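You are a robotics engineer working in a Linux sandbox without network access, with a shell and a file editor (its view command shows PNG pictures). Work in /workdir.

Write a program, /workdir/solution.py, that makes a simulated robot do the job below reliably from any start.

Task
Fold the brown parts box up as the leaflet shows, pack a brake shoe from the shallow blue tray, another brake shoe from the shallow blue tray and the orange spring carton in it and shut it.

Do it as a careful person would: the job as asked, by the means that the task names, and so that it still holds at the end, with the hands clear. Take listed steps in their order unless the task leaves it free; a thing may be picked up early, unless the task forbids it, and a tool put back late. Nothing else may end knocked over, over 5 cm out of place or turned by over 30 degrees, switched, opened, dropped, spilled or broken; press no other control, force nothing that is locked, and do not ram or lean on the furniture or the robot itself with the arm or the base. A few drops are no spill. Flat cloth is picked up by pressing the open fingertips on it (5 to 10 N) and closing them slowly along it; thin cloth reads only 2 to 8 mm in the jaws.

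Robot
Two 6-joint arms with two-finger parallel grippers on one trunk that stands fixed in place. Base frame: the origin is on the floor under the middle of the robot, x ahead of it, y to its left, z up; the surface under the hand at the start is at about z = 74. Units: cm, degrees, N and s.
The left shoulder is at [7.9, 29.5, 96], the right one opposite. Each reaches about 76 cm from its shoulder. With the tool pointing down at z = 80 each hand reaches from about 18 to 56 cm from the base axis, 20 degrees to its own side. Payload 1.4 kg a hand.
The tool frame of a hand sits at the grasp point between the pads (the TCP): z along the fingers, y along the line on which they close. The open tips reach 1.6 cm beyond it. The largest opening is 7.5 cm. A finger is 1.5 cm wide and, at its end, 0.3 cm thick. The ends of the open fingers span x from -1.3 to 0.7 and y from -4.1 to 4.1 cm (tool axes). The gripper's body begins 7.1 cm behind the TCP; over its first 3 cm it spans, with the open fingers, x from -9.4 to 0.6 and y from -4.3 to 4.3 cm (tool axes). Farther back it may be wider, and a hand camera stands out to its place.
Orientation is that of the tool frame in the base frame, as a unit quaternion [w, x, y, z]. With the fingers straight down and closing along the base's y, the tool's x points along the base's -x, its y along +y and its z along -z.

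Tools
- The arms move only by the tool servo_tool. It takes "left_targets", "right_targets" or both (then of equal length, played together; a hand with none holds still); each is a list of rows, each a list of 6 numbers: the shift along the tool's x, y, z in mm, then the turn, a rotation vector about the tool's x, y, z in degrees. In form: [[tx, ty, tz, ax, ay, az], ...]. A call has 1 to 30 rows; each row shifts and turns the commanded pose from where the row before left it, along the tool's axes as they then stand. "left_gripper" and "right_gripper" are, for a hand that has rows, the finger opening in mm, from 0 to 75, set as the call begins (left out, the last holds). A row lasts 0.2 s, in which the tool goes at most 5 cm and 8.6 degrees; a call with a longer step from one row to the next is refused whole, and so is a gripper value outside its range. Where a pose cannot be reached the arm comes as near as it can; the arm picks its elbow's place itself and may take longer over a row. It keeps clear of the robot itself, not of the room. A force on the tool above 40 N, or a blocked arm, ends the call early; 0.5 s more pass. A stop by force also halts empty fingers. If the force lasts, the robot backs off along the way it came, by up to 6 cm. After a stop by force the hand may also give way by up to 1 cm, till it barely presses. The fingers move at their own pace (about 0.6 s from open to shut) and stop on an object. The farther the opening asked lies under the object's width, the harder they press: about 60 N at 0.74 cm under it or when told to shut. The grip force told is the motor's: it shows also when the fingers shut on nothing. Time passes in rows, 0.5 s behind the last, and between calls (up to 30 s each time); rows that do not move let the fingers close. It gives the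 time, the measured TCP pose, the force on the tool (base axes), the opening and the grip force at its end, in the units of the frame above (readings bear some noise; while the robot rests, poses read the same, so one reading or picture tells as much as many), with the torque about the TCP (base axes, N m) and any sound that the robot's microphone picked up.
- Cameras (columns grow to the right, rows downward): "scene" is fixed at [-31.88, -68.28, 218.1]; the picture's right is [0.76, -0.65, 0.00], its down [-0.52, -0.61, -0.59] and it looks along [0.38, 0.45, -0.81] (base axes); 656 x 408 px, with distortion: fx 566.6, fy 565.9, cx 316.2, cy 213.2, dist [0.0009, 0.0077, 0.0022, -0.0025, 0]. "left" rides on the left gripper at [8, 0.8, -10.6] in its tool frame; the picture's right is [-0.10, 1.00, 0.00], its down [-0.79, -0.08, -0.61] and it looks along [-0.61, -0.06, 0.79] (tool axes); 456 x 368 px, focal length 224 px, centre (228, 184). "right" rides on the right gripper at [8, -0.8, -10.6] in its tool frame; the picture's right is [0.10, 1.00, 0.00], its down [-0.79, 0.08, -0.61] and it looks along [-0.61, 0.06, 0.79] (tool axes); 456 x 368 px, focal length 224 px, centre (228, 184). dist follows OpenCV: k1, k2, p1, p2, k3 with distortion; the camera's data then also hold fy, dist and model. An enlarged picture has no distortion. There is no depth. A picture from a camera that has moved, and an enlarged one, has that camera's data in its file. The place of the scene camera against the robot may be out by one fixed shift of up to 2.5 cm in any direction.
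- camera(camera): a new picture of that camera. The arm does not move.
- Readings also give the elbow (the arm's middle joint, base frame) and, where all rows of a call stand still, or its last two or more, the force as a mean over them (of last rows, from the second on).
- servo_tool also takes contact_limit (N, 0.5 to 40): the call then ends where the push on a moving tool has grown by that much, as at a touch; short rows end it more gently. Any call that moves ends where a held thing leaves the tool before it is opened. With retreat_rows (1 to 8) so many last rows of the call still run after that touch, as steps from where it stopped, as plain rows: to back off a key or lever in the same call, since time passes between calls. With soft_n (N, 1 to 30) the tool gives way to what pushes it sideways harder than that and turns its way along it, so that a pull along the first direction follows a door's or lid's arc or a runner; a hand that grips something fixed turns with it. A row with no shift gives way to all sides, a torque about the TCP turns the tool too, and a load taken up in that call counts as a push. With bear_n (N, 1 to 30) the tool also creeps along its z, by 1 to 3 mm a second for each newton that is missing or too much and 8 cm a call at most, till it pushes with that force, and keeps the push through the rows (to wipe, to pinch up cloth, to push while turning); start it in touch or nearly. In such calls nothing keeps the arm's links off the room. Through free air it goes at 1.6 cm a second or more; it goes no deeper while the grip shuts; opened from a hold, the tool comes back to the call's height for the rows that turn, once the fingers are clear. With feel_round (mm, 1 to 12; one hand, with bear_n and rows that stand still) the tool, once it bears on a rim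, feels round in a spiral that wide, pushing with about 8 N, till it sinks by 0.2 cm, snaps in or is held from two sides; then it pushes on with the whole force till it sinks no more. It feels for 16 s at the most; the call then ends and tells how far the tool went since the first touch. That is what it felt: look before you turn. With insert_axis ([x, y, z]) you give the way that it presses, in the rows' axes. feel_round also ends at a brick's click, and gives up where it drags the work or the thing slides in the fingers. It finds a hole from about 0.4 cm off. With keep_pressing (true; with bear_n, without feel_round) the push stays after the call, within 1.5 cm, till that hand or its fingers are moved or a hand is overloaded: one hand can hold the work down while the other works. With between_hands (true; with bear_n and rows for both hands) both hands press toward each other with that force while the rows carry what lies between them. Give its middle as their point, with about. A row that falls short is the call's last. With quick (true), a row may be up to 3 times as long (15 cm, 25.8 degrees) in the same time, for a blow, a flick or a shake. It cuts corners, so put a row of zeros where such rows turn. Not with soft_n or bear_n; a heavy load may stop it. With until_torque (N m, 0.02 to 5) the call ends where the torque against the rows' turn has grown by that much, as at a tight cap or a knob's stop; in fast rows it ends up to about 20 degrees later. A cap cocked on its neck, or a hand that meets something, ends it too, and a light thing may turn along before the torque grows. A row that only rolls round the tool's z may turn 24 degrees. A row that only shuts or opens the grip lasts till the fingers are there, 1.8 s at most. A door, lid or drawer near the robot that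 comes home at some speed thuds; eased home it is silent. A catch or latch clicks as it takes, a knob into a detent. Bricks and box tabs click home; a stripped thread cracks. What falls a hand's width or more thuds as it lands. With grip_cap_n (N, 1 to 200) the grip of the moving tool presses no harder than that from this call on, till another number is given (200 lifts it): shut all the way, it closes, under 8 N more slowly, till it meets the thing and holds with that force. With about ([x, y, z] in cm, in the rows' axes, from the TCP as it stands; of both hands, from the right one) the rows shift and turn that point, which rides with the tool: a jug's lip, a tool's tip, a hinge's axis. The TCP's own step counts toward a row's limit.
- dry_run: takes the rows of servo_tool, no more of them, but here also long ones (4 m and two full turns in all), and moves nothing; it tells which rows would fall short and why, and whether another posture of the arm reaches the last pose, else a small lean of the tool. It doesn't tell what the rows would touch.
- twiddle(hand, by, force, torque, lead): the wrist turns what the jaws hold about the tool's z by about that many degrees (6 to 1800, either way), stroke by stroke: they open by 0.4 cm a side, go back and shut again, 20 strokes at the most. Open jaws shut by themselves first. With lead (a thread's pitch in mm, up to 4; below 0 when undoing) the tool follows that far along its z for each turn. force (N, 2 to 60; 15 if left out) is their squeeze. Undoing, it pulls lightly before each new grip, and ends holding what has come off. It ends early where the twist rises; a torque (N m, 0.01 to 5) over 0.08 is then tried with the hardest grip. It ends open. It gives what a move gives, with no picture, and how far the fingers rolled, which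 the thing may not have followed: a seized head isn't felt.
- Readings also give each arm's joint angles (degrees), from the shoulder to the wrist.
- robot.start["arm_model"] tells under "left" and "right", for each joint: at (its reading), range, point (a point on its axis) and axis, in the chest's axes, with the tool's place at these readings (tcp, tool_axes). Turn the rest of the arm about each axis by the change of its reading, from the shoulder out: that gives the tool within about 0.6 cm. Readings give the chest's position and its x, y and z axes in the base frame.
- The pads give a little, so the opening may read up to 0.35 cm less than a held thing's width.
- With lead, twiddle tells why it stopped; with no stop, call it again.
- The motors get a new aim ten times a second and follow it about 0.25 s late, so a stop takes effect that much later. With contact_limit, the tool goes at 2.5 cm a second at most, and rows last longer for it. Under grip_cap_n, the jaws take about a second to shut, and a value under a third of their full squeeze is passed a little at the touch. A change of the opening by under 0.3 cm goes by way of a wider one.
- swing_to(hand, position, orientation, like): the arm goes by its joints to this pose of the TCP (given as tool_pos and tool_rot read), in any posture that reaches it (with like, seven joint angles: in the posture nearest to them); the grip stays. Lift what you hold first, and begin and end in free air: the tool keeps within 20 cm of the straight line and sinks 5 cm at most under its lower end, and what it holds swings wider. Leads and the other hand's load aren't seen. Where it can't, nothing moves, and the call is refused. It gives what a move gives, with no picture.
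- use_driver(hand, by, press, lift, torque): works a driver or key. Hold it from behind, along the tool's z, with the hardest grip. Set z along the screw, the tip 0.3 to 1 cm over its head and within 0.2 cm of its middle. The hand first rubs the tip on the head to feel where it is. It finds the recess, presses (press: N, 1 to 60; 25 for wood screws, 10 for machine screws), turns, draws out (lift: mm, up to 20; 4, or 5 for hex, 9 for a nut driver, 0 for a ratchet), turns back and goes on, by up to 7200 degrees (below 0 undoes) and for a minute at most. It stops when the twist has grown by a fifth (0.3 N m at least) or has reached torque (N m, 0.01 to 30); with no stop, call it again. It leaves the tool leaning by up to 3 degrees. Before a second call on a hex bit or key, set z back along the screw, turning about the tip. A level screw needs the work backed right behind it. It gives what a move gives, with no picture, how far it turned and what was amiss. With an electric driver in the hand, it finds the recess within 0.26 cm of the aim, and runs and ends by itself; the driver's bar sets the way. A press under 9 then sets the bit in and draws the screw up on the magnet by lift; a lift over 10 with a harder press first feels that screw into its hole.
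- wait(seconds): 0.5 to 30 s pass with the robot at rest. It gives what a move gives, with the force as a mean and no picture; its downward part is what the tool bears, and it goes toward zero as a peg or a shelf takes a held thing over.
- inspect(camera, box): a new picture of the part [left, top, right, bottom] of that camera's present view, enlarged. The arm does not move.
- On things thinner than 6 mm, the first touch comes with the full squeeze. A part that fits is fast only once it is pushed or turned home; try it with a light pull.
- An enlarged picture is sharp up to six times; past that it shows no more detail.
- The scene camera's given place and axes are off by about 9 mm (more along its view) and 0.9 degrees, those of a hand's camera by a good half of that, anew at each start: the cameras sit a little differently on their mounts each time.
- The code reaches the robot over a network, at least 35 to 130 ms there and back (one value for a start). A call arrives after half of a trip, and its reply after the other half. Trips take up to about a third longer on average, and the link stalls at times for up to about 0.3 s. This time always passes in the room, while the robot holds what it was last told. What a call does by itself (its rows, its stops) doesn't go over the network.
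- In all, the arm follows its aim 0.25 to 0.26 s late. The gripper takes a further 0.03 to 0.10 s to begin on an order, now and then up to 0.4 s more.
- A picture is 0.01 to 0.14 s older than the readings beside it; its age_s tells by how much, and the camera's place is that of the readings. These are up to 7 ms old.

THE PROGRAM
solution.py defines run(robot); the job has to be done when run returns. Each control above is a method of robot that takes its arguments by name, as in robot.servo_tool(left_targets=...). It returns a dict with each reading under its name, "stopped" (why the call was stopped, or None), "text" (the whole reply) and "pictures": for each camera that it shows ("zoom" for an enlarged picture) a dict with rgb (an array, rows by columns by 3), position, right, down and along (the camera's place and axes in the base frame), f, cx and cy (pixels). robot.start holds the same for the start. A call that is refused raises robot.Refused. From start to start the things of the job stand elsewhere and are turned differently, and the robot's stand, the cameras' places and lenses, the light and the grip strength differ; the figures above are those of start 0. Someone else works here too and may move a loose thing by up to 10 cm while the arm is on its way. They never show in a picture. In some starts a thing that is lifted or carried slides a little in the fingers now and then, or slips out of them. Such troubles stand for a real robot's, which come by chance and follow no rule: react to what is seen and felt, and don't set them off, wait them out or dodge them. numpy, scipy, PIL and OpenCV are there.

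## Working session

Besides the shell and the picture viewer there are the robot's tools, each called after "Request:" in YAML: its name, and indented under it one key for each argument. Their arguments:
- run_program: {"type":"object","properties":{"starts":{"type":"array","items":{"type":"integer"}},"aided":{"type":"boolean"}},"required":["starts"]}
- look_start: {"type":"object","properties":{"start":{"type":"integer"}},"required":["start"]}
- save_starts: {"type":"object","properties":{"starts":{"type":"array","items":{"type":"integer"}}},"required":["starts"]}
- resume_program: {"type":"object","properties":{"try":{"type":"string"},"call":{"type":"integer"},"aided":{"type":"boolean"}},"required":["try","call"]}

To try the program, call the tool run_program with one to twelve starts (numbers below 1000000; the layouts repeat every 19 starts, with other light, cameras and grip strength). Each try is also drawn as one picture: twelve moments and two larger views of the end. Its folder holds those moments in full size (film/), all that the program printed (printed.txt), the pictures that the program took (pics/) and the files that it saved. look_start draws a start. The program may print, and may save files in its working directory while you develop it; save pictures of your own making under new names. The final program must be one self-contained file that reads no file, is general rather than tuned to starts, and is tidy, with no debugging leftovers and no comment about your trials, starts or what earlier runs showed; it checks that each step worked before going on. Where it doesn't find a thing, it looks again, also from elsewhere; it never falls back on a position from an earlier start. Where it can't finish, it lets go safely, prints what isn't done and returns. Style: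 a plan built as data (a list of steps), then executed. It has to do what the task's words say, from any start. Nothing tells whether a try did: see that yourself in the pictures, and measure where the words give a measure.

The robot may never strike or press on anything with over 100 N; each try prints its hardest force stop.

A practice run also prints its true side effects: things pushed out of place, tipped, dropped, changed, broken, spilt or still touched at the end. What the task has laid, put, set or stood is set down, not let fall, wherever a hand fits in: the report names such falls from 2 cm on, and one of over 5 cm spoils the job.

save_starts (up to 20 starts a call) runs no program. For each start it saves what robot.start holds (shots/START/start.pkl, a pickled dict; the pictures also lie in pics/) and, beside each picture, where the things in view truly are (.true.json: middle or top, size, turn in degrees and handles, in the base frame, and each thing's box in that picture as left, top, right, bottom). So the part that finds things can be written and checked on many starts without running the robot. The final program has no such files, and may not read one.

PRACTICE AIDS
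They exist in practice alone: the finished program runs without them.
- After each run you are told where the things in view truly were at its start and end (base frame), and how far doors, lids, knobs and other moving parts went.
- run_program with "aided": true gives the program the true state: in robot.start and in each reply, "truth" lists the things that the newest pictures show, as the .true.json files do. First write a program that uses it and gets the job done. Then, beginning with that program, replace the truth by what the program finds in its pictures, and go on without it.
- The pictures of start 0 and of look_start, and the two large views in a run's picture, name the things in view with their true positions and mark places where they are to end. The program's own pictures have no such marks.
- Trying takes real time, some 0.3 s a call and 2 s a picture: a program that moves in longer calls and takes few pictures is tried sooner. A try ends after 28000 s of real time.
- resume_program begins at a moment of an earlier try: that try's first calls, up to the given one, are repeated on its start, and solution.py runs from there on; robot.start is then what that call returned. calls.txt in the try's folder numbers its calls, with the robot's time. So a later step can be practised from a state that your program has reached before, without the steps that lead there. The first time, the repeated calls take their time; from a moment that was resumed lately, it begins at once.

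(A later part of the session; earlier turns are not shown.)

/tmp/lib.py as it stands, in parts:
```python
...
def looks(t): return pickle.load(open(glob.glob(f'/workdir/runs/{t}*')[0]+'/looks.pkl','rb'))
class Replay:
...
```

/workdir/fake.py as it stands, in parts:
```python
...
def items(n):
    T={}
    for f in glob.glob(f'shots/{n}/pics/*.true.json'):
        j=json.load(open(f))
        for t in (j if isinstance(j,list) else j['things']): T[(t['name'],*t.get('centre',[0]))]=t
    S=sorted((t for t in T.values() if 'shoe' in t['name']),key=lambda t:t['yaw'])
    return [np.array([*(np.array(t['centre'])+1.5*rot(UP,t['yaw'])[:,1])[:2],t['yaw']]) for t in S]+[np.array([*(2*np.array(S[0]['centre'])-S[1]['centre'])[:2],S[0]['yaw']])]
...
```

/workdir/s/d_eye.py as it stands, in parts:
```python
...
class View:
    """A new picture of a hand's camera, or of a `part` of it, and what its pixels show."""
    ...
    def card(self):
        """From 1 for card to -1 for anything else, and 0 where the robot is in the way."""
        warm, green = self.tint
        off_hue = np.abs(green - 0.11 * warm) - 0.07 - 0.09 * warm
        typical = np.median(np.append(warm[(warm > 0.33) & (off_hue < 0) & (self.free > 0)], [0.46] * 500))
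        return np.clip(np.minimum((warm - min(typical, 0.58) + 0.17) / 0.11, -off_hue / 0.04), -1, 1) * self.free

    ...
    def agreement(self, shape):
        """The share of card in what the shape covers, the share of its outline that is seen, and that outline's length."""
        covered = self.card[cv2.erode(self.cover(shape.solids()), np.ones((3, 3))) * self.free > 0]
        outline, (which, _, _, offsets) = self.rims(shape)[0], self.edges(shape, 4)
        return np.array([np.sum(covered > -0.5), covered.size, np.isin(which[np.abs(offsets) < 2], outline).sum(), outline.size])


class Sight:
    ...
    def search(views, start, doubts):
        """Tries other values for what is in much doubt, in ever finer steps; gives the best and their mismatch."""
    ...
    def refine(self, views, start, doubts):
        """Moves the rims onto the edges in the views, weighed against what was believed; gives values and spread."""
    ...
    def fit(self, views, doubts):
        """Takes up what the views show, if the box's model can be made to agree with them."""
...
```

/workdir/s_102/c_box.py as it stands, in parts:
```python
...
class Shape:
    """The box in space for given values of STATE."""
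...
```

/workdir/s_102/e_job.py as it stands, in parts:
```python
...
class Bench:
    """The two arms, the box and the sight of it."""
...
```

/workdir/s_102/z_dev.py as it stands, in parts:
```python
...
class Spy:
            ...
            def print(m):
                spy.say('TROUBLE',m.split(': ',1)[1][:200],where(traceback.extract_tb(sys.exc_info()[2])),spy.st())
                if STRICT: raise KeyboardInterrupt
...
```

```bash
cd /workdir; cat s/g_pack.py s/p_plan.py
```

```text
# ---------------------------------------------------------------- packing

class Part:
    """A kind of thing to pack. Its pose is x, y and yaw of where it is gripped; the jaws close along its own y."""
    CELL, FLOOR, HEIGHT = 0.2, 0.4, 2.0

    def __init__(self):
        points = np.argwhere(self.drawn(self.outline))[:, ::-1] - 45
        points = points[~(points % 2).any(axis=1)] * self.CELL
        self.body = np.vstack([self.outline, points])
        self.jaws = np.array([(x, side * (self.width / 2 + 0.5)) for x in (-1.3, 0, 1.3) for side in (1, -1)])

    @staticmethod
    def placed(points, pose):
        return points @ rot(UP, pose[2])[:2, :2].T + pose[:2]

    def drawn(self, outline):
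        return cv2.fillPoly(np.zeros((91, 91), np.float32), [np.int32((outline / self.CELL + 45) * 16)], 1, shift=4)

    def likeness(self, marks, yaw, foot):
        """How well each third of the part stands out from what is around it, if its foot shows `foot` from its top."""
        layers = [self.drawn(self.placed(self.outline, (*foot * share, yaw))) for share in np.linspace(0, 1, 5)]
        whole = np.max(layers, axis=0)
        inside, around = whole if self.marked_sides else layers[0], cv2.dilate(whole, np.ones((9, 9))) - whole
        thirds = np.digitize((np.indices(whole.shape).T - 45) @ (cos(yaw), sin(yaw)) * self.CELL, (-2.2, 2.2))
        stencils = [inside * third / inside[third].sum() - around * third / around[third].sum()
                    for third in (thirds == index for index in range(3))]
        scores = [cv2.matchTemplate(marks, stencil, cv2.TM_CCORR) for stencil in stencils]
        return (np.mean(scores, axis=0) + np.min(scores, axis=0)) / 2

    def locate(self, view, middle, radius, taken, by_tray=False):
        """The pose of the best match within `radius` of `middle` and off the points `taken`, or None."""
        pose, yaws = np.array([*middle[:2], 0.0]), np.arange(0, 360, 12)
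        for _ in range(3):
            steps = np.arange(-radius - 9, radius + 9.1, self.CELL)
            grid = np.stack(np.meshgrid(pose[0] + steps, pose[1] + steps, TABLE + self.FLOOR + self.HEIGHT), -1)[:, :, 0]
            *colours, free = [sample(picture, view.project(grid)) for picture in (*view.colours, view.free)]
            marks = np.float32(self.marks(np.maximum(colours, 1), free > 0.99))
            if by_tray:
                blue = cv2.erode(np.float32(colours[2] > 1.35 * colours[0]) * free, np.ones((5, 5)))
                marks *= cv2.dilate(blue, np.ones((121, 121)))
            for point in taken:
                cv2.circle(marks, np.int32((point - grid[0, 0, :2]) / self.CELL).tolist(), 2, 0, -1)
            foot = (view.position[:2] - pose[:2]) * self.HEIGHT / (view.position[2] - TABLE)
            score, (column, row), yaw = max(cv2.minMaxLoc(self.likeness(marks, yaw, foot))[1::2] + (yaw,) for yaw in yaws)
            pose = np.array([*grid[row + 45, column + 45, :2], yaw])
            radius, yaws = 2, yaw + np.arange(-12, 13, 2)
        return pose if score > self.least else None


class Shoe(Part):
    """A half ring of light metal, gripped across the middle of its arc."""
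    name, width, squeeze, sway, gap, least, marked_sides = 'brake shoe', 1.9, 40, 24, 0.8, 0.6, False
    outline = np.array([(4.7 * cos(angle), 4.8 * sin(angle) - 4.0) for angle in range(0, 181, 6)]
                       + [(3.1 * cos(angle), 3.1 * sin(angle) - 4.0) for angle in range(180, -1, -6)])

    @staticmethod
    def marks(colours, free):
        light, tint = np.log(colours.min(axis=0)), np.abs(np.log(colours[0] / colours[2]))
        around = cv2.morphologyEx(np.where(free, light, 9), cv2.MORPH_OPEN, np.ones((13, 13)))
        return np.clip((light - around - 0.1) / 0.25, 0, 1) * np.clip((0.45 - tint) / 0.15, 0, 1) * free


class Carton(Part):
    """An orange block with a white band."""
    name, width, squeeze, sway, gap, least, marked_sides = 'spring carton', 4.0, 20, 12, 1.4, 0.45, True
    outline = np.array([(3.75, 2), (-3.75, 2), (-3.75, -2), (3.75, -2)])

    @staticmethod
    def marks(colours, free):
        red, green, blue = colours
        hue = (green - blue) / np.maximum(red - blue, 1)
        orange = np.clip((0.19 - np.abs(hue - 0.29)) / 0.05, 0, 1) * np.clip((0.92 - blue / red) / 0.06, 0, 1) * free
        brightest = cv2.dilate(cv2.erode(orange * red, np.ones((3, 3))), np.ones((21, 21)))
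        return np.maximum(orange, (colours.min(axis=0) > 0.72 * brightest) & (brightest > 90) & free)


class Pack(Step):
    """The right hand finds a part, picks it up and sets it down in a free place in the box."""
    LOOKOUTS = [(30, -17, -0.2), (36, -15, 0.1), (46, -12, 0.45), (30, -3, -0.2), (36, -3, 0.1), (32, -31, 0)]  # x, y, lean
    HANDY = (42, -20)  # the middle of the hand's reach
    PITCHES = range(0, 33, 4)
    ROOM = np.array([(-8.3, -5.8), (8.3, 7.5)])  # the floor that is used
    LIMITS = np.array([(-8.9, -7.7), (8.9, 9.2)])  # the floor that the lid's wings and flap leave free
    astray = None  # where the part was last felt or seen, if it did not get to its slot

    def act(self):
        for _ in range(5):
            pose = self.find()
            pick, pitch, slot = self.plan(pose)
            self.astray = pick.point
            if self.pick_up(pick, pose) and self.bring(pick, pitch, slot) and self.check(pitch, slot):
                return

    def packed(self):
        return np.vstack([np.zeros((0, 2)), *self.bench.packed])

    def taken(self):
        return self.part.placed(self.packed(), self.box.values)

    def find(self):
        """Looks from one place after another: where the part has strayed to, if it has, and then by the tray."""
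        lookouts = [Aim(np.array([x, y, TABLE + 19]), axes_from(lean * X - UP, -X)) for x, y, lean in self.LOOKOUTS]
        searches = [(aim, aim.point - 4 * aim.axes[:, 0], 22, True) for aim in 2 * lookouts]
        if self.astray is not None:
            lookouts = sorted(lookouts + [self.over((0, -2), 11, 24)], key=lambda aim: np.linalg.norm((aim.point - self.astray)[:2]))
            searches = [(aim, self.astray, 12, False) for aim in lookouts[:3]] + searches
        for aim, middle, radius, by_tray in searches:
            self.right.travel(aim, grip=7.5)
            pose = self.approach(self.part.locate(View(self.right), middle, radius, self.taken(), by_tray))
            if pose is not None:
                return pose
        raise Trouble(f'no {self.part.name} is to be seen')

    def approach(self, pose):
        """Goes over a part and looks again, till it lies in reach and has stayed where it was; gives its pose, or None."""
        for _ in range(6):
            if pose is None:
                break
            planned = self.plan(pose)
            if planned:
                self.right.travel(planned[0].shifted(6 * UP), grip=7.5)
            else:
                pose = self.slide_into_reach(pose)
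            before, pose = pose, self.part.locate(View(self.right), pose, 3, self.taken())
            if planned and pose is not None and np.linalg.norm((pose - before)[:2]) < 1.5 and self.plan(pose):
                return pose
        return None

    def slide_into_reach(self, pose):
        """Slides a part sideways under the shut fingertips; gives the pose that it should then have."""
        arm, across = self.right, rot(UP, pose[2]) @ Y
        way = 9 * across * np.sign(across[:2] @ (self.HANDY - pose[:2]))
        for sway, pitch, flip in itertools.product(sorted(range(-44, 45, 4), key=abs), (0, 12), (0, 180)):
            top = self.aim(pose + (0, 0, flip), self.part.FLOOR + self.part.HEIGHT, pitch, sway)
            if arm.room(top, top.shifted(3 * UP), top.shifted(way)) > 3:
                arm.travel(top.shifted(1.2 * UP), height=6, grip=0)
                arm.move(top.pushing(-3 * UP), pace=0.25)
                arm.move(top.shifted(way).pushing(way / 6 - 3 * UP), pace=0.8)
                arm.move(top.shifted(way + 2 * UP), top.shifted(way + 6 * UP))
                arm.move(grip=7.5, rest=2)
                return pose + way
        raise Trouble(f'the {self.part.name} lies out of reach')

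    @staticmethod
    def aim(pose, height, pitch, sway=0):
        """The jaws astride a part, with the hand leaning by `pitch` along it and by `sway` across it."""
        axes = rot(UP, pose[2]) @ rot(X, sway) @ axes_from((-sin(pitch), 0, -cos(pitch)), X)
        return Aim(np.array([*pose[:2], TABLE + height + 0.75 * sin(pitch)]) + axes[:, 2] * (0.6, 0.6, 0), axes)

    def over(self, spot, height, pitch):
        return self.aim((*self.box.place((*spot[:2], 0))[:2], self.box['yaw'] - 90), height, pitch)

    def free_slot(self, yaw):
        """The place in the box that keeps a gap to what is packed and leaves the most room for the rest."""
        part, packed = self.part, self.packed()

        def merit(slot):
            body = part.placed(part.body, slot)
            if np.any(body < self.ROOM[0]) or np.any(body > self.ROOM[1]) or abs(slot[0]) + part.width / 2 > 7.2:
                return -np.inf
            gap = tree.query(np.vstack([body, part.placed(part.jaws, slot)]))[0].min()
            return 50 * min(gap, part.gap) + (body[:, 0].mean() - slot[0]) * slot[0] - 0.25 * slot[1]

        tree = spatial.KDTree(packed)
        return max(itertools.product(np.arange(-6.2, 6.3, 0.2), np.arange(-2.5, 3.6, 0.5), [yaw]), key=merit)

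    def plan(self, pose):
        """The grasp that brings the part to its slot most nearly level, the hand's pitch there and the slot; or None."""
        part, choices = self.part, []
        for flip in (0, 180):
            slot = self.free_slot(flip - 90)
            least = next((pitch for pitch in self.PITCHES if self.right.room(*[self.over(slot, up, pitch) for up in (0, 7.5)]) > 5), 36)
            choices += [(abs(sway) + max(least - pitch, 0) + pitch / 5, flip, pitch, sway, max(least, pitch), slot)
                        for sway in range(-part.sway, part.sway + 1, 4) for pitch in self.PITCHES]
        for _, flip, pitch, sway, last_pitch, slot in sorted(choices):
            pick = self.aim(pose + (0, 0, flip), part.FLOOR + 0.3 + (part.width / 2 - 0.6) * abs(sin(sway)), pitch, sway)
            if self.right.room(pick, pick.shifted(6 * UP), grip=part.width + 2.8) > 3:
                self.droop = 4 * sin(last_pitch - pitch)
                return pick, last_pitch, slot
        return None

    def holding(self):
        return abs(self.right.opening - self.part.width) < 0.9

    def pick_up(self, pick, pose):
        arm, part = self.right, self.part
        arm.move(grip=part.width + 2.8)
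        arm.travel(pick.shifted(3 * UP), height=0)
        arm.move(pick.shifted(0.8 * UP), pace=1)
        arm.move(pick, pace=0.25, rest=1)
        arm.move(grip=0, cap=part.squeeze, rest=3)
        if not self.holding():
            arm.move(grip=part.width + 2.8)
            arm.move(pick.shifted(6 * UP))
            return False
        solid = [(*point, TABLE + up) for point in part.placed(part.outline, pose) for up in (0, part.FLOOR + part.HEIGHT)]
        arm.load = [(solid - pick.about(ZERO)) @ pick.axes]
        return True

    def set_down(self, aim):
        arm = self.right
        arm.move(aim.shifted(1.2 * UP), pace=1.2)
        arm.move(aim.shifted(-0.2 * UP).pushing(-2 * UP), pace=0.2, rest=1)
        if not self.holding():
            raise Trouble(f'the {self.part.name} is not in the jaws')
        arm.load = []
        arm.move(grip=arm.opening + 0.9, rest=1)
        arm.move(aim.shifted(0.5 * UP), aim.shifted(2.5 * UP), pace=0.6)
        arm.move(aim.shifted(7 * UP))

    def bring(self, pick, pitch, slot):
        """Carries the part low over the table, over the front wall and down into the box; False if it slips out."""
        arm = self.right
        try:
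            if np.abs(self.box.local(pick.point)[:2]).max() > 18:
                arm.travel(self.over((slot[0], -17), 4, pitch), height=4)
            arm.travel(self.over((slot[0], -13), 7.5, pitch), height=7.5)
            self.bench.look(arm)
            arm.move(self.over(slot, 7.5, pitch))
            self.set_down(self.over(slot, CARD + 0.3 + self.droop, pitch))
        except Trouble:
            self.astray = arm.present().point
            if not self.holding():
                return False
            if arm.load:
                self.astray = pick.point
                arm.travel(pick.shifted(2 * UP), height=7.5)
                self.set_down(pick)
            raise
        finally:
            arm.load = []
        return True

    def check(self, pitch, slot):
        """Looks where the part has come to lie in the box; False if it is in the lid's way."""
        part, packed, others = self.part, self.bench.packed, self.taken()
        packed.append(part.placed(part.body, slot))
        self.finished = True
        self.right.move(self.over((slot[0], slot[1] - 1), 9, pitch), grip=7.5, rest=1)
        self.bench.look(self.right)
        pose = part.locate(View(self.right), self.box.place((*slot[:2], 0)), 3, others)
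        if pose is not None:
            self.astray = np.array([*pose[:2], TABLE])
            packed[-1] = part.placed(part.body, (*self.box.local(self.astray)[:2], pose[2] - self.box['yaw']))
            if np.any(packed[-1] < self.LIMITS[0]) or np.any(packed[-1] > self.LIMITS[1]):
                packed.pop()
                self.finished = False
        return self.finished


# ---------------------------------------------------------------- the plan

PLAN = [
    ('find the box', FindBox, {}),
    ('calibrate the left arm', Calibrate, dict(hand='left', over=8, middle=6, camera=-X, turned=0)),
    ('draw the box clear of the robot', Fetch,
     dict(panel='right side', along=ZERO, camera=Y, place=(38.5, 22, 0))),
    ('fold up the left side', FoldUp,
     dict(panel='left side', along=ZERO, camera=Y, moment=0.85, slide=14, place=(38, 22, 0), leave=(36, 22, 0))),
    ('fold up the right side', FoldUp,
     dict(panel='right side', along=-4 * Y, camera=Y, moment=0.85, slide=2, place=(34, 20, 10), leave=(38, 23, 0))),
    ('calibrate the right arm', Calibrate, dict(hand='right', over=-16.5, middle=-11, camera=-Y, turned=45)),
    ('break in the inner wall', Crack, dict(panel='inner wall', along=ZERO, camera=-X, least=13, dwell=0.5)),
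    ('turn in the right back ear', Ear, dict(panel='right back ear', hand='left', radius=4.6)),
    ('turn in the left back ear', Ear, dict(panel='left back ear', hand='left', radius=3.2, gape=2.8)),
    ('turn in the right front ear', Ear, dict(panel='right front ear', hand='left', radius=4.6)),
    ('turn in the left front ear', Ear, dict(panel='left front ear', hand='right', radius=4.2)),
    ('roll the front wall over and lock its tabs', FrontWall, {}),
    ('fold up the left wing', FoldUp,
     dict(panel='left lid wing', along=Y, camera=-Y, peak=156, moment=0.5, slide=14,
          at=(38.5, 20, 0), place=(38, 20, 0), leave=(35, 20, 0))),
    ('fold up the right wing', FoldUp,
     dict(panel='right lid wing', along=Y, camera=-Y, peak=156, moment=0.5, slide=2, place=(34, 20, -8), leave=(36, 19, 0))),
    ('break in the flap', Crack, dict(panel='lid flap', along=-3 * X, camera=-X, at=(36, 19, 0))),
    ('raise the back wall and lid', RaiseLid, dict(panel='lid flap', along=ZERO, camera=-X, place=(33.8, 14, -3))),
    ('pack a brake shoe', Pack, dict(part=Shoe())),
    ('pack another brake shoe', Pack, dict(part=Shoe())),
    ('pack the spring carton', Pack, dict(part=Carton())),
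    ('shut the lid', Shut, {}),
]
ATTEMPTS = 4


def carry_out(bench, what, step):
    troubled = False
    for _ in range(ATTEMPTS):
        try:
            if troubled:
                bench.survey()
            troubled = False
            if not step.done():
                step.prepare()
                step.act()
            if step.done():
                return True
        except (Trouble, bench.robot.Refused) as trouble:
            print(f'{what}: {trouble}')
            bench.let_go()
            bench.box.doubts = np.minimum(2.5 * bench.box.doubts, 40)
            troubled = bench.found_x is not None
    return False


def run(robot):
    bench = Bench(robot)
    for index, (what, kind, settings) in enumerate(PLAN):
        if not carry_out(bench, what, kind(bench, **settings)):
            bench.let_go()
            print('Not done: ' + '; '.join(step[0] for step in PLAN[index:]))
            return
    print('The box is folded, packed and shut.')
```

```bash
cd /workdir; cat s/b_arm.py; cat /tmp/v5.py; cat /tmp/v4.py; cat /tmp/lib.py | head -80
```

```text
# ---------------------------------------------------------------- arms

class Aim(NamedTuple):
    """The tool's point `at` is to be at `point`, turned as `axes`, and to bear on the work with `force` and `twist`."""
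    point: np.ndarray
    axes: np.ndarray
    at: np.ndarray = TIP
    force: np.ndarray = ZERO
    twist: np.ndarray = ZERO

    def about(self, at):
        return self.point + self.axes @ (at - self.at)

    def shifted(self, by):
        return Aim(self.point + by, self.axes, self.at)

    def pushing(self, force):
        return self._replace(force=np.asarray(force, float))


FREE = Aim(ZERO, np.eye(3))


class Arm:
    """One arm: its errors against the readings, and moves that allow for them and for its soft joints."""

    def __init__(self, robot, name):
        self.robot, self.name = robot, name
        self.side = 1 if name == 'left' else -1
        self.errors = np.zeros(15)  # joint zeros, base shift, camera shift, camera turn
        self.lag = np.zeros(6)
        self.load = []  # the solids that the hand carries, in the tool's frame
        self.in_step, self.pinning = True, False
        self.heard, self.balance = '', None
        self.take(robot.start)
        self.command = self.read
        self.aim = self.present()

    def take(self, reply):
        w, x, y, z = reply[self.name + '_tool_rot']
        self.read = np.array(reply[self.name + '_tool_pos'], float), Rotation.from_quat([x, y, z, w]).as_matrix()
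        self.opening = reply[self.name + '_opening']
        self.heard += reply.get('heard') or ''

    def unread(self, q, aim=FREE):
        """How far the joints bend under their load without it showing in the readings."""
        chain = Chain(self.side, q)
        load = chain.weight() - chain.torques(aim)
        return load * FLEX + np.tanh(load / 0.1) * PLAY

    def pose_at(self, q, errors):
        chain, base = Chain(self.side, q + errors[:6]), arm_base(self.side)
        return base + TRUNK_LEAN @ (chain.position - base) + TRUNK_SHIFT + errors[6:9], TRUNK_LEAN @ chain.axes

    def joints(self, aim=FREE):
        q = joints_for(self.side, *self.read)[0]
        return q + self.unread(q, aim)

    def present(self, aim=FREE):
        """Where the point of `aim` truly is, under its load."""
        position, axes = self.pose_at(self.joints(aim), self.errors)
        return Aim(position + axes @ aim.at, axes, aim.at)

    def solve(self, aim):
        """The joint readings at which the tool truly is at `aim`, and their room to the limits."""
        base = arm_base(self.side)
        position = base + TRUNK_LEAN.T @ (aim.about(ZERO) - base - TRUNK_SHIFT - self.errors[6:9])
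        q, slack = joints_for(self.side, position, TRUNK_LEAN.T @ aim.axes)
        q = q - self.errors[:6] - self.unread(q, aim)
        return q, min(*(q - JOINT_RANGE[:, 0]), *(JOINT_RANGE[:, 1] - q), 5 * slack)

    def motors(self, q, aim):
        """The arm as it has to be commanded, so that at the readings `q` it bears on the work as `aim` asks."""
        return Chain(self.side, q + self.lag + Chain(self.side, q).torques(aim) / STIFFNESS)

    def clearance(self, *aims, grip=0.3):
        return min(self.motors(self.solve(aim)[0], aim).clearance(grip) for aim in aims)

    def room(self, *aims, grip=0.3):
        """The least room at the aims, to the joints' limits (degrees) and to the robot's own body (4 for a cm)."""
        return min(*(self.solve(aim)[1] for aim in aims), 4 * self.clearance(*aims, grip=grip))

    def path(self, aims, pace):
        """Aims for single rows, easing into the last."""
        last, rows = self.aim, []
        for aim in aims:
            start, turn = last.about(aim.at), rotvec(last.axes.T @ aim.axes)
            count = max(np.linalg.norm(aim.point - start) / pace, np.linalg.norm(turn) / min(7.5, 5 * pace),
                        np.linalg.norm(aim.force - last.force) / 4, 1)
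            shares = list(np.arange(1, math.ceil(count) + 1) / math.ceil(count))
            if aim is aims[-1] and pace > 1:
                shares[-1:] = [1 - part * shares[0] for part in (0.4, 0.1, 0)]
            rows += [Aim(start + (aim.point - start) * s, last.axes @ from_rotvec(turn * s), aim.at,
                         last.force + (aim.force - last.force) * s, last.twist + (aim.twist - last.twist) * s)
                     for s in shares]
            last = aim
        return rows

    def move(self, *aims, via=(), pace=3.0, grip=None, cap=200, rest=0):
        """Goes roughly `via` some places, then through the aims, at `pace` cm a row; `cap` limits the grip's force."""
        aims = aims or (self.aim,)
        if min(self.solve(aim)[1] for aim in aims) < -2:
            raise Trouble(f'the {self.name} hand cannot reach its place')
        before, poses = self.solve(self.aim)[0], []
        for aim in self.path((*via, *aims), pace) + [aims[-1]] * rest:
            for dodge in np.arange(0, 6, 0.3):
                q = np.clip(self.solve(aim._replace(point=aim.point + dodge * X))[0], *(JOINT_RANGE + (0.5, -0.5)).T)
                if self.motors(q, aim).clearance(max(self.opening, grip or 0)) > 0.4:
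                    break
            self.lag = np.clip(self.lag + q - before, -FRICTION_LAG, FRICTION_LAG)
            chain = self.motors(q, aim)
            poses.append((chain.position, chain.axes))
            before = q
        self.aim = aims[-1]
        halt = self.play(poses, grip, cap)
        if halt:
            self.command = self.read
            self.loosen()
            self.recover()
            raise Trouble(f'the {self.name} arm was halted: {halt}')

    def travel(self, goal, *then, height=9.0, grip=None):
        """Rises till the tips are `height` over the table, crosses over by the joints and comes down at `goal`."""
        if not self.in_step:
            self.recover()
        ends = [Aim(aim.about(TIP), aim.axes) for aim in (self.aim, goal)]
        ends = [aim.shifted(UP * max(0.0, TABLE + height - aim.point[2])) for aim in ends]
        first, last = (self.solve(aim)[0] for aim in ends)
        count, between = math.ceil(np.abs(last - first).max() / 15), []
        for share in np.arange(1, count) / max(count, 1):
            q = first + (last - first) * share
            position, axes = self.pose_at(q + self.unread(q), self.errors)
            tip = position + axes @ TIP
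            tip[2] = ends[0].point[2] + (ends[1].point[2] - ends[0].point[2]) * share
            between.append(Aim(tip, axes))
        self.move(goal, *then, via=(ends[0], *between, ends[1]), grip=grip)

    def play(self, poses, grip=None, cap=200):
        """Sends commanded poses as rows; gives the reason if the robot did not play them all."""
        rows, goals = [], []
        for goal, (position, axes) in enumerate(poses):
            start, turned = self.command
            turn = rotvec(turned.T @ axes)
            count = math.ceil(max(np.linalg.norm(position - start) / 4.8, np.linalg.norm(turn) / 8.4, 1))
            for index in range(count):
                shift = (turned @ from_rotvec(turn * index / count)).T @ (position - start) * 10
                rows.append([float(value) / count for value in (*shift, *turn)])
                goals.append(goal)
            self.command = position, axes
        options = {} if grip is None else {self.name + '_gripper': float(np.clip(grip * 10, 0, 75)), 'grip_cap_n': cap}
        for first in range(0, len(rows), 30):
            reply = self.robot.servo_tool(**{self.name + '_targets': rows[first:first + 30]}, **options)
            self.take(reply)
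            self.other.take(reply)
            halt = reply['stopped'] or next((reply[key] for key in reply if 'out of reach' in key), None)
            if reply['stopped']:
                for arm in (self, self.other):
                    arm.command, arm.in_step = arm.read, False
            if halt and 'left the tool' in halt and not self.load:
                row = re.search(r'row (\d+)', halt)
                if self.other.aim.force.any():
                    self.other.move()
                return self.play(poses[goals[min(first + int(row.group(1)) - 1 if row else first, len(goals) - 1)]:],
                                 grip if options else None, cap)
            if halt:
                return halt
            options = {}
        return None

    def resync(self):
        """Makes the commanded pose known again, by a swing to a pose close by that the robot accepts."""
        chain = Chain(self.side, np.clip(joints_for(self.side, *self.read)[0], *(JOINT_RANGE + (2, -2)).T))
        x, y, z, w = Rotation.from_matrix(chain.axes).as_quat()
        for position in chain.position + np.outer((0, 1, 2.5), X + UP):
            with contextlib.suppress(self.robot.Refused):
                self.take(self.robot.swing_to(hand=self.name, position=position.tolist(), orientation=[w, x, y, z]))
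                self.command, self.in_step = (position, chain.axes), True
                return

    def loosen(self):
        """Lets go of any card between the fingers."""
        if not self.load and not self.pinning and self.opening < 6:
            self.play([self.command] * 2, grip=max(2.5, self.opening + 1))

    def recover(self):
        """After a halt the commanded pose is unknown: lifts the hand free and sets it anew."""
        if not self.in_step:
            self.command = self.read
        self.pinning = False
        goal = self.read[0][2] + 2
        for _ in range(4):
            position, axes = self.command
            if self.play([(position + UP * rise, axes) for rise in (1, 2, 3)]) or self.read[0][2] > goal:
                break
        self.command, self.in_step = self.read, False
        self.resync()
        self.aim = self.present()
exec(open('/tmp/lib.py').read())
def pic(t,n,b,opening):
    f=glob.glob(f'/workdir/runs/{t}/pics/{n}_*.png')[0]; j=json.load(open(f[:-3]+'json')); c=f.split('_')[-1][:-4]; a=getattr(b,c); a.opening=opening
    b.robot.r=dict(pictures={c:dict({k:np.array(v) for k,v in j.items()},rgb=cv2.imread(f)[...,::-1])}); return View(a)
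b=Bench(Replay()); b.box.values[:]=[34.4,14.7,-2,89.5,89.5,89.5,89.5,86,86,89.5,84,96,37,1,90,90,51]
V=pic('102_start121',545,b,7.5); print(b.sight.fit([V],np.array([1,1,2]+[0]*14)),b.right.balance); ims=[overlay(V,b.box.values,1),np.dstack([np.uint8(127+127*V.card)]*3)]
for n in (558,587):
    V=pic('102_start121',n,b,2); print(V.agreement(Shape(b.box.values))); ims+=[overlay(V,b.box.values,1),np.dstack([np.uint8(127+127*V.card)]*3)]
    for p in ((160,150),(220,85),(230,105),(200,150),(60,100)): print(p,V.rgb[p],V.tint[0][p],V.tint[1][p])
sheet(ims,2)
exec(open('/tmp/lib.py').read())
C=[('100_start100',530),('100_start96',504),('100_start102',469),('094_start87',497),('091_start38',338),('093_start66',398),('093_start66',454),('101_start112',305),('101_start112',341),('101_start112',380),('101_start112',451),('094_start87',621),('094_start87',649),('097_start94',593),('097_start94',622),('097_start94',664),('097_start94',697)]
for i,(t,n) in list(enumerate(C))[int(sys.argv[1])::2]:
    d=next(d for d in looks(t) if d['n']==n); b,V=replay(d); D=np.array(d['doubts'],float)
    if i<4: b.box.values[12:14]=37.5,1.5; D[13]=.5
    t0=time.time(); ok=b.sight.fit(V,D); e=b.box.values-d['truth']
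    print(t,n,ok,e[:3].round(1),*['%s%+.0f'%(SHORT[k],x) for k,x,fr in zip(STATE[3:],e[3:],d['fresh'][3:]) if abs(x)>3 and fr],'%.0fs'%(time.time()-t0),D[[9,12]],d['truth'][[9,10,11,12,13,16]])
import glob,pickle,time,sys,json
for f in sorted(glob.glob('/workdir/s/[a-y]_*.py')): exec(compile(open(f).read(),f,'exec'))
np.set_printoptions(suppress=True,precision=2,linewidth=200)
def overlay(view,values,sc=2):
    im=cv2.resize(np.clip(view.rgb*(.6+.4*view.free[...,None]),0,255).astype(np.uint8),None,fx=sc,fy=sc,interpolation=cv2.INTER_CUBIC)
    sh=Shape(values); o,c,P,W=view.rims(sh); S=view.project(P)
    w,p,ways,off=view.edges(sh,4); good=set(w[abs(off)<2])
    for i in set(o)|set(c): cv2.circle(im,tuple(int(v) for v in ((S[i]+.5)*sc-.5).round()),1,((0,255,0) if i in o else (0,255,255)) if i in good else (255,0,0) if i in o else (255,0,255),-1)
    return im
def sheet(ims,cols=3,out='/tmp/m.png'):
    ims=list(ims)
    while len(ims)%cols and len(ims)>cols: ims.append(ims[0]*0)
    cv2.imwrite(out,np.vstack([np.hstack(ims[i:i+cols]) for i in range(0,len(ims),cols)])[...,::-1])
_d=open('/workdir/s/z_dev.py').read(); exec(_d[_d.index('SHORT='):_d.index('class Spy')]); exec(_d[_d.index('def state('):_d.index('def after(')])
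def looks(t): return pickle.load(open(glob.glob(f'/workdir/runs/{t}*')[0]+'/looks.pkl','rb'))
class Replay:
    start=pickle.load(open('/workdir/shots/0/start.pkl','rb'))
    def camera(s,**k): return s.r
    inspect=camera
def replay(d,b=None):
    s=pickle.loads(d['state'])
    if b is None: b=Bench(Replay()); restore(b,s)
    else:
        for a,x in zip(b.arms,s['arms']): a.read,a.opening,a.aim=x['read'],x['opening'],Aim(*x['aim'])
    V=[]
    for r in d['replies']:
        (c,p),=r['pictures'].items(); b.robot.r=dict(r,pictures={c:dict(p,rgb=cv2.imdecode(p['rgb'],1))}); V.append(View(getattr(b,c)))
    return b,V
_l=Part.likeness; SC=[]
def _lk(s,*a): r=_l(s,*a); SC.append(r.max()); return r
Part.likeness=_lk
def score(): return max(SC[-13:])
```

```bash
cd /workdir; python3 /tmp/v5.py; cat runs/102_start121/printed.txt; ls runs/102_start121/pics | tail -30; sed -n 535,600p runs/102_start121/calls.txt | cut -c1-150
```

```text
True [1.02 1.   0.96]
[12689 14650    20   134]
(160, 150) [63.29 54.96 44.02] 0.40540576 0.04723978
(220, 85) [76.33 59.11 40.98] 0.6556754 0.060743332
(230, 105) [71.34 54.62 37.28] 0.6800585 0.062280178
(200, 150) [144.73 123.13  91.41] 0.5070958 0.07539034
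(60, 100) [99.8  98.42 95.08] 0.10305309 0.018976212
[13182 15231    26   135]
(160, 150) [69.28 60.82 49.06] 0.38916516 0.04940176
(220, 85) [82.   64.17 44.78] 0.6409669 0.06290531
(230, 105) [76.33 59.25 40.37] 0.6700287 0.0700655
(200, 150) [152.86 129.97  96.68] 0.5060811 0.07424402
(60, 100) [106.38 104.48  99.7 ] 0.11914492 0.022948742
pack a brake shoe: the box does not look as it should
pack a brake shoe: the box does not look as it should
pack a brake shoe: the box does not look as it should
pack a brake shoe: the box does not look as it should
Not done: pack a brake shoe; pack another brake shoe; pack the spring carton; shut the lid
573_left.json
573_left.png
574_right.json
574_right.png
576_right.json
576_right.png
578_right.json
578_right.png
587_right.json
587_right.png
602_left.json
602_left.png
603_right.json
603_right.png
605_right.json
605_right.png
607_right.json
607_right.png
615_right.json
615_right.png
631_left.json
631_left.png
632_right.json
632_right.png
634_right.json
634_right.png
636_right.json
636_right.png
644_right.json
644_right.png
535 1100.5 s servo_tool
536 1101.9 s servo_tool
537 1103.1 s servo_tool
538 1104.3 s servo_tool
539 1105.2 s swing_to
540 1106.5 s servo_tool
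541 1107.7 s servo_tool
542 1108.5 s swing_to
543 1110.9 s servo_tool
544 1112.5 s servo_tool
545 1112.6 s camera
546 1112.7 s camera
547 1117.8 s servo_tool
548 1117.9 s camera
549 1122.3 s servo_tool
550 1122.4 s camera
551 1124.2 s servo_tool
552 1126.0 s servo_tool
553 1127.2 s servo_tool
554 1128.8 s servo_tool
555 1131.3 s servo_tool
556 1134.7 s servo_tool
557 1136.7 s servo_tool
558 1136.8 s camera
559 1140.7 s servo_tool
560 1141.9 s servo_tool
561 1144.3 s servo_tool
562 1145.9 s servo_tool
563 1147.8 s servo_tool
564 1149.2 s servo_tool
565 1150.4 s servo_tool
566 1151.6 s servo_tool
567 1152.4 s swing_to
568 1153.7 s servo_tool
569 1154.9 s servo_tool
570 1155.7 s swing_to
571 1158.1 s servo_tool
572 1159.7 s servo_tool
573 1159.8 s camera
574 1160.0 s camera
575 1164.9 s servo_tool
576 1165.0 s camera
577 1169.5 s servo_tool
578 1169.6 s camera
579 1171.3 s servo_tool
580 1173.2 s servo_tool
581 1174.4 s servo_tool
582 1176.0 s servo_tool
583 1178.6 s servo_tool
584 1182.0 s servo_tool
585 1184.0 s servo_tool
586 1184.1 s camera
587 1188.0 s servo_tool
588 1189.2 s servo_tool
589 1191.7 s servo_tool
590 1193.3 s servo_tool
591 1195.1 s servo_tool
592 1196.6 s servo_tool
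593 1197.8 s servo_tool
594 1199.0 s servo_tool
595 1199.8 s swing_to
596 1201.0 s servo_tool
597 1202.2 s servo_tool
598 1203.0 s swing_to
599 1204.2 s servo_tool
600 1205.5 s servo_tool
```

View /tmp/m.png

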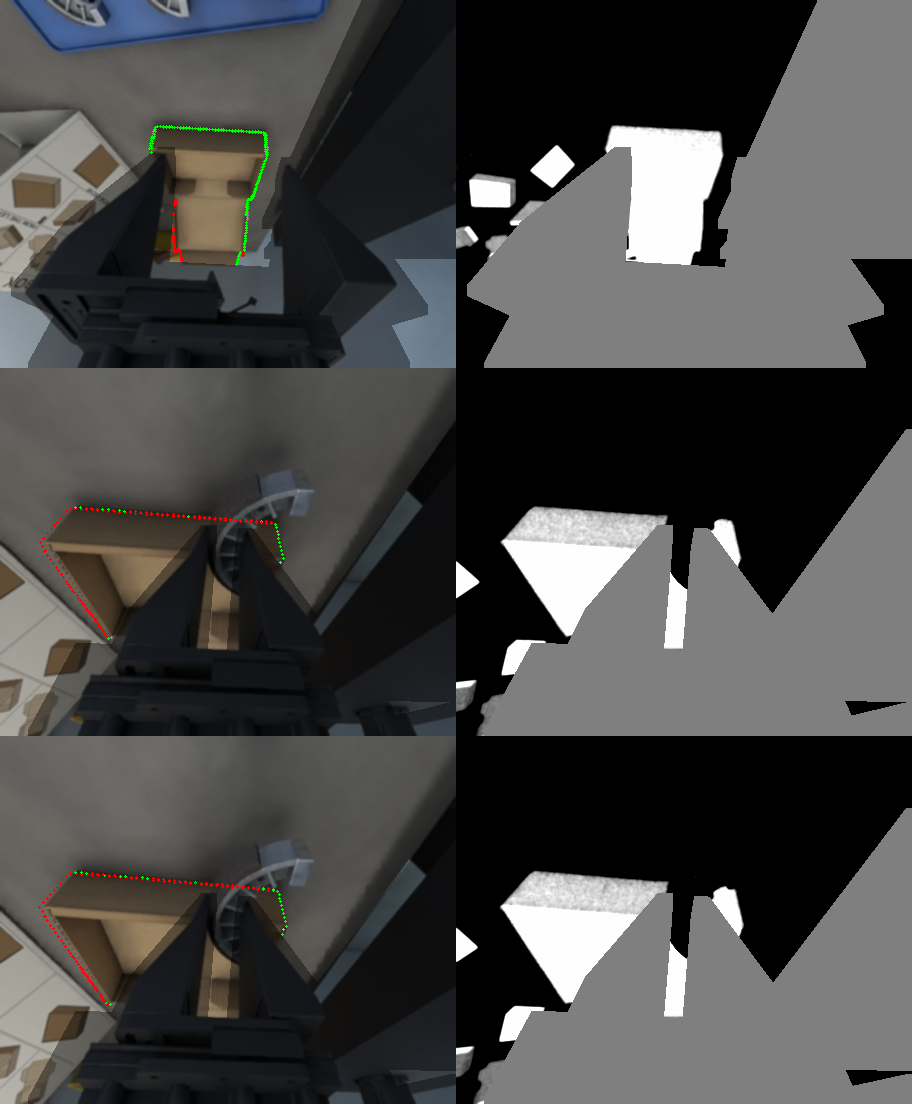

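```bash
cd /workdir; cat > /tmp/v6.py <<'E'
exec(open('/tmp/lib.py').read())
def pic(t,n,b,opening):
    f=glob.glob(f'/workdir/runs/{t}/pics/{n}_*.png')[0]; j=json.load(open(f[:-3]+'json')); c=f.split('_')[-1][:-4]; a=getattr(b,c); a.opening=opening
    b.robot.r=dict(pictures={c:dict({k:np.array(v) for k,v in j.items()},rgb=cv2.imread(f)[...,::-1])}); return View(a)
L=[d for d in looks('100_start102') if pickle.loads(d['state'])['arms'][1].get('load')]
print([d['n'] for d in L]); load=pickle.loads(L[0]['state'])['arms'][1]['load']
for flip in (1,-1):
  for bal in (None,[1.05,1,.93],[1,1,1]):
    b=Bench(Replay()); b.box.values[:]=[34.4,14.7,-2,89.5,89.5,89.5,89.5,86,86,89.5,84,96,37,1,90,90,51]
    V=pic('102_start121',545,b,7.5); b.sight.fit([V],np.array([1,1,2]+[0]*14))
    if bal: b.right.balance=np.float32(bal)
    b.right.load=[load[0]*(1,flip,1)]
    V=pic('102_start121',558,b,2); D=np.array([.6,.6,2]+[0]*14)
    v,_=b.sight.refine([V],b.sight.search([V],b.box.values,D)[0],D)
    print(flip,bal,V.agreement(Shape(v)),V.card[160,150])
E
python3 /tmp/v6.py; ls -d runs/*/ | wc -l; ls runs/*/looks.pkl | wc -l; nproc; free -g
```

```text
[493, 513, 534, 555]
1 None [11958 11966    48    97] 0.7123528393832121
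1 [1.05, 1, 0.93] [12016 12030    65    95] 0.8014693693681197
1 [1, 1, 1] [11943 11967    39    97] 0.6021059209650215
-1 None [10431 10565    58    95] 0.0
-1 [1.05, 1, 0.93] [10429 10557    62    94] 0.0
-1 [1, 1, 1] [10478 10625    57    96] 0.0
160
57
2
               total        used        free      shared  buff/cache   available
Mem:               3           0           3           0           0           3
Swap:              0           0           0
```

```bash
cd /workdir; cat s/z_dev.py; ls runs/*/looks.pkl | tr '\n' ' '
```

```text
import sys,pickle,time,traceback,base64,zlib
np.set_printoptions(suppress=True,precision=1,linewidth=200)
SHORT={'x':'x','y':'y','yaw':'yaw','right side':'RS','left side':'LS','right front ear':'rfe','left front ear':'lfe','right back ear':'rbe','left back ear':'lbe','front wall':'FW','wall top':'WT','inner wall':'IW','back wall':'BW','lid':'LID','right lid wing':'rw','left lid wing':'lw','lid flap':'flap'}
def wrapped(degrees, period=360):
    return (degrees + period / 2) % period - period / 2


class Spy:
    def __init__(self,robot):
        self.r=robot; self.start=robot.start; self.Refused=robot.Refused; self.T={}; self.n=0; self.log=open('log.txt','w'); self.data=[]; self.pics=[]; self.bench=None; self.trace=[]; self.note(robot.start)
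    def note(self,r):
        if 'time' in r: self.last=r
        self.now={t['name'].replace('brown parts box ',''):t for t in r.get('truth') or []}; self.T.update(self.now); self.all=r.get('truth') or []
        if r.get('heard'): self.say('   HEARD',r['heard'])
    def say(self,*a):
        self.log.write(' '.join(str(x) for x in ['[%d]'%self.n]+[round(x,2) if isinstance(x,float) else x for x in a])+'\n'); self.log.flush()
    def __getattr__(self,k):
        f=getattr(self.r,k)
        def g(**kw):
            r=f(**kw); self.n+=k!='dry_run'; self.note(r)
            if k in ('camera','inspect'): self.pics.append(r)
            elif self.bench:
                b=self.bench; A=[]
                for a in b.arms:
                    old=a.read,a.opening,a.heard; a.take(r); A.append((a.name+'_targets' in kw,b.box.local(a.aim.point),b.box.local(a.present(a.aim).point),a.opening,np.array(r[a.name+'_wrist_force']),rotvec(a.present(a.aim).axes@a.aim.axes.T))); a.read,a.opening,a.heard=old
                self.trace.append(dict(n=self.n,where=where(),truth=self.truth(),fresh=[k in self.now or k in POSE for k in STATE],tilt=self.T.get('brown parts box',{}).get('tilt'),belief=b.box.values.copy(),arms=A,parts=[(t['name'][:5],t['centre'],t['yaw'],t['tilt']) for t in self.all if 'shoe' in t['name'] or 'carton' in t['name']]))
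            if r.get('stopped') and 'left the tool' not in r['stopped']: self.say('   STOP',r['stopped'][:100],where())
            return r
        return g
    def truth(self):
        T=self.T; b=T.get('brown parts box')
        if not b: return None
        piv={'back wall':(0,9.15),'front wall':(0,-9.15),'left side':(-9.65,0),'right side':(9.65,0)}
        r=sum((complex(*T[k]['pivot'][:2])-complex(*b['centre'][:2]))*complex(*piv[k]).conjugate() for k in piv if k in self.now)
        yaw=float(np.clip(np.degrees(np.angle(r)),b['yaw']-.5,b['yaw']+.5)) if r else b['yaw']
        return np.array([*b['centre'][:2],yaw]+[T.get(k,{}).get('now',0) for k in STATE[3:]])
    def st(self,keys=None):
        t=self.truth()
        if t is None: return ''
        return '%s t%s '%(t[:3],self.T['brown parts box']['tilt'])+' '.join('%s%s=%.0f'%(SHORT[k],'' if k in self.now else '?',v) for k,v in zip(STATE[3:],t[3:]) if (SHORT[k] in keys.split() if keys else abs(v)>1.5))
def where(tb=None):
    return '>'.join('%s:%d'%(f.name,f.lineno) for f in (tb or traceback.extract_stack()) if 'solution' in f.filename and f.name not in ('g','where','run','carry_out','play','wrap','<module>'))
def state(b):
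    return dict(arms=[{k:v for k,v in vars(a).items() if k not in ('robot','other','reply','aim')}|dict(aim=tuple(a.aim)) for a in b.arms],values=b.box.values.copy(),loose=b.box.loose.copy(),doubts=b.box.doubts.copy(),spread=b.sight.spread.copy(),
        bench={k:v for k,v in vars(b).items() if k not in ('robot','box','arms','left','right','sight')})
def restore(b,s):
    for a,d in zip(b.arms,s['arms']): vars(a).update(d); a.aim=Aim(*d['aim'])
    b.box.values,b.box.doubts,b.sight.spread=s['values'].copy(),s['doubts'].copy(),s['spread'].copy(); vars(b).update(s['bench']); b.box.loose=s.get('loose',b.box.loose)
def after(cls,name,fn):
    old=getattr(cls,name)
    def wrap(s,*a,**k):
        r=old(s,*a,**k); fn(s,r,*a); return r
    setattr(cls,name,wrap)
def packed(n): return [{k:({c:dict(p,rgb=cv2.imencode('.png',p['rgb'])[1]) for c,p in x.items()} if k=='pictures' else x) for k,x in r.items()} for r in spy.pics[-n:]]
def run(robot):
    global spy,print
    spy=Spy(robot); FIRST=0
    if SAVED: spy.start=spy.wait(seconds=.5)
    bench=Bench(spy); t0=time.time(); shown=np.zeros(17); P=print
    if SAVED:
        c,FIRST,s=min(((c,f,pickle.loads(s)) for c,f,s in pickle.loads(zlib.decompress(base64.b64decode(SAVED)))),key=lambda e:sum(np.linalg.norm(a.read[0]-d['read'][0]) for a,d in zip(bench.arms,e[2]['arms'])))
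        restore(bench,s); spy.n+=c
    spy.bench=bench; fit0=Sight.fit
    def fit(s,views,doubts):
        pre=pickle.dumps(state(bench)); ok=fit0(s,views,doubts); t=spy.truth(); v=bench.box.values
        spy.data.append(dict(n=spy.n,state=pre,replies=packed(len(views)),doubts=doubts,truth=t,fresh=[k in spy.now or k in POSE for k in STATE],ok=ok))
        e=v-t if t is not None else 0*v
        ch=[i for i in range(3,17) if abs(v[i]-shown[i])>2.5 or (abs(e[i])>3 and STATE[i] in spy.now)]; shown[ch]=v[ch]
        spy.say('  look' if ok else '  LOOK FAILED',v[:3],'' if t is None else 'e%s'%e[:3],*['%s=%.0f'%(SHORT[STATE[i]],v[i])+('(%+.0f)'%e[i] if abs(e[i])>1.5 else '') for i in ch],'q%.2f,%.2f,%d'%(lambda a,b,c,d:(a/(b+1),c/(d+1),c))(*sum(AG[-len(views):])))
        return ok
    Sight.fit=fit; AG=[]; after(View,'agreement',lambda s,r,*a:AG.append(r))
    after(Crease,'grip',lambda s,r:spy.say('   held',s.held_at))
    lk0=Part.likeness; loc0=Part.locate; SC=[]
    def lk(s,*a): r=lk0(s,*a); SC.append(r.max()); return r
    def loc(s,view,*args):
        p=loc0(s,view,*args); tr=[np.array([*(np.array(t['centre'])+('shoe' in s.name)*1.5*rot(UP,t['yaw'])[:,1])[:2],t['yaw']]) for t in spy.all if s.name in t['name']]
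        spy.data.append(dict(n=spy.n,state=pickle.dumps(state(bench)),replies=packed(1),part=type(s).__name__,args=args,truth=tr))
        spy.say('  part %.2f'%max(SC[-13:]),p,'e%s'%wrapped(min((p-t for t in tr),key=lambda e:np.hypot(*e[:2])),180) if tr and p is not None else ''); return p
    Part.likeness=lk; Part.locate=loc
    after(Pack,'pick_up',lambda s,r,*a:spy.say('   opening',s.right.opening))
    after(Pack,'bring',lambda s,r,pick,pitch,slot:spy.say('   brought' if r else '   LOST',pitch,s.box.place((*slot[:2],0))[:2]))
    exec(HOOKS,globals())
    states={}
    try:
        for index,(what,kind,settings) in list(enumerate(PLAN))[FIRST:LAST]:
            states[index]=(spy.n,pickle.dumps(state(bench))); spy.say('STEP',index,what,'t=%.0f/%.0f'%(spy.last['time'],time.time()-t0))
            step=kind(bench,**settings)
            def print(m):
                spy.say('TROUBLE',m.split(': ',1)[1][:200],where(traceback.extract_tb(sys.exc_info()[2])),spy.st())
                if STRICT: raise KeyboardInterrupt
            if not carry_out(bench,what,step): spy.say('FAILED',what); break
        else: states[index+1]=(spy.n,pickle.dumps(state(bench))); spy.say('ALL DONE')
    except KeyboardInterrupt: pass
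    except Exception: spy.say(traceback.format_exc()[-900:])
    spy.camera(camera='scene'); spy.say('END',spy.st(),'t=%.0f/%.0f'%(spy.last['time'],time.time()-t0))
    pickle.dump(spy.trace,open('trace.pkl','wb')); pickle.dump(states,open('states.pkl','wb')); pickle.dump(spy.data,open('looks.pkl','wb'))

runs/083_start7/looks.pkl runs/084_start11/looks.pkl runs/084_start14/looks.pkl runs/084_start9/looks.pkl runs/085_start12/looks.pkl runs/085_start14/looks.pkl runs/085_start9/looks.pkl runs/086_start12/looks.pkl runs/087_start19/looks.pkl runs/087_start23/looks.pkl runs/087_start26/looks.pkl runs/087_start30/looks.pkl runs/087_start34/looks.pkl runs/087_start37/looks.pkl runs/090_start38/looks.pkl runs/091_start38/looks.pkl runs/091_start42/looks.pkl runs/091_start47/looks.pkl runs/091_start49/looks.pkl runs/091_start53/looks.pkl runs/091_start56/looks.pkl runs/092_start42/looks.pkl runs/092_start49/looks.pkl runs/092_start53/looks.pkl runs/093_start57/looks.pkl runs/093_start61/looks.pkl runs/093_start66/looks.pkl runs/093_start68/looks.pkl runs/093_start72/looks.pkl runs/093_start75/looks.pkl runs/094_start76/looks.pkl runs/094_start78/looks.pkl runs/094_start82/looks.pkl runs/094_start84/looks.pkl runs/094_start86/looks.pkl runs/094_start87/looks.pkl runs/094_start91/looks.pkl runs/094_start92/looks.pkl runs/094_start94/looks.pkl runs/095_start94/looks.pkl runs/096_start94/looks.pkl runs/097_start94/looks.pkl runs/098_start94/looks.pkl runs/099_start94/looks.pkl runs/100_start100/looks.pkl runs/100_start101/looks.pkl runs/100_start102/looks.pkl runs/100_start104/looks.pkl runs/100_start105/looks.pkl runs/100_start107/looks.pkl runs/100_start108/looks.pkl runs/100_start109/looks.pkl runs/100_start112/looks.pkl runs/100_start96/looks.pkl runs/100_start98/looks.pkl runs/100_start99/looks.pkl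 runs/101_start112/looks.pkl 
```

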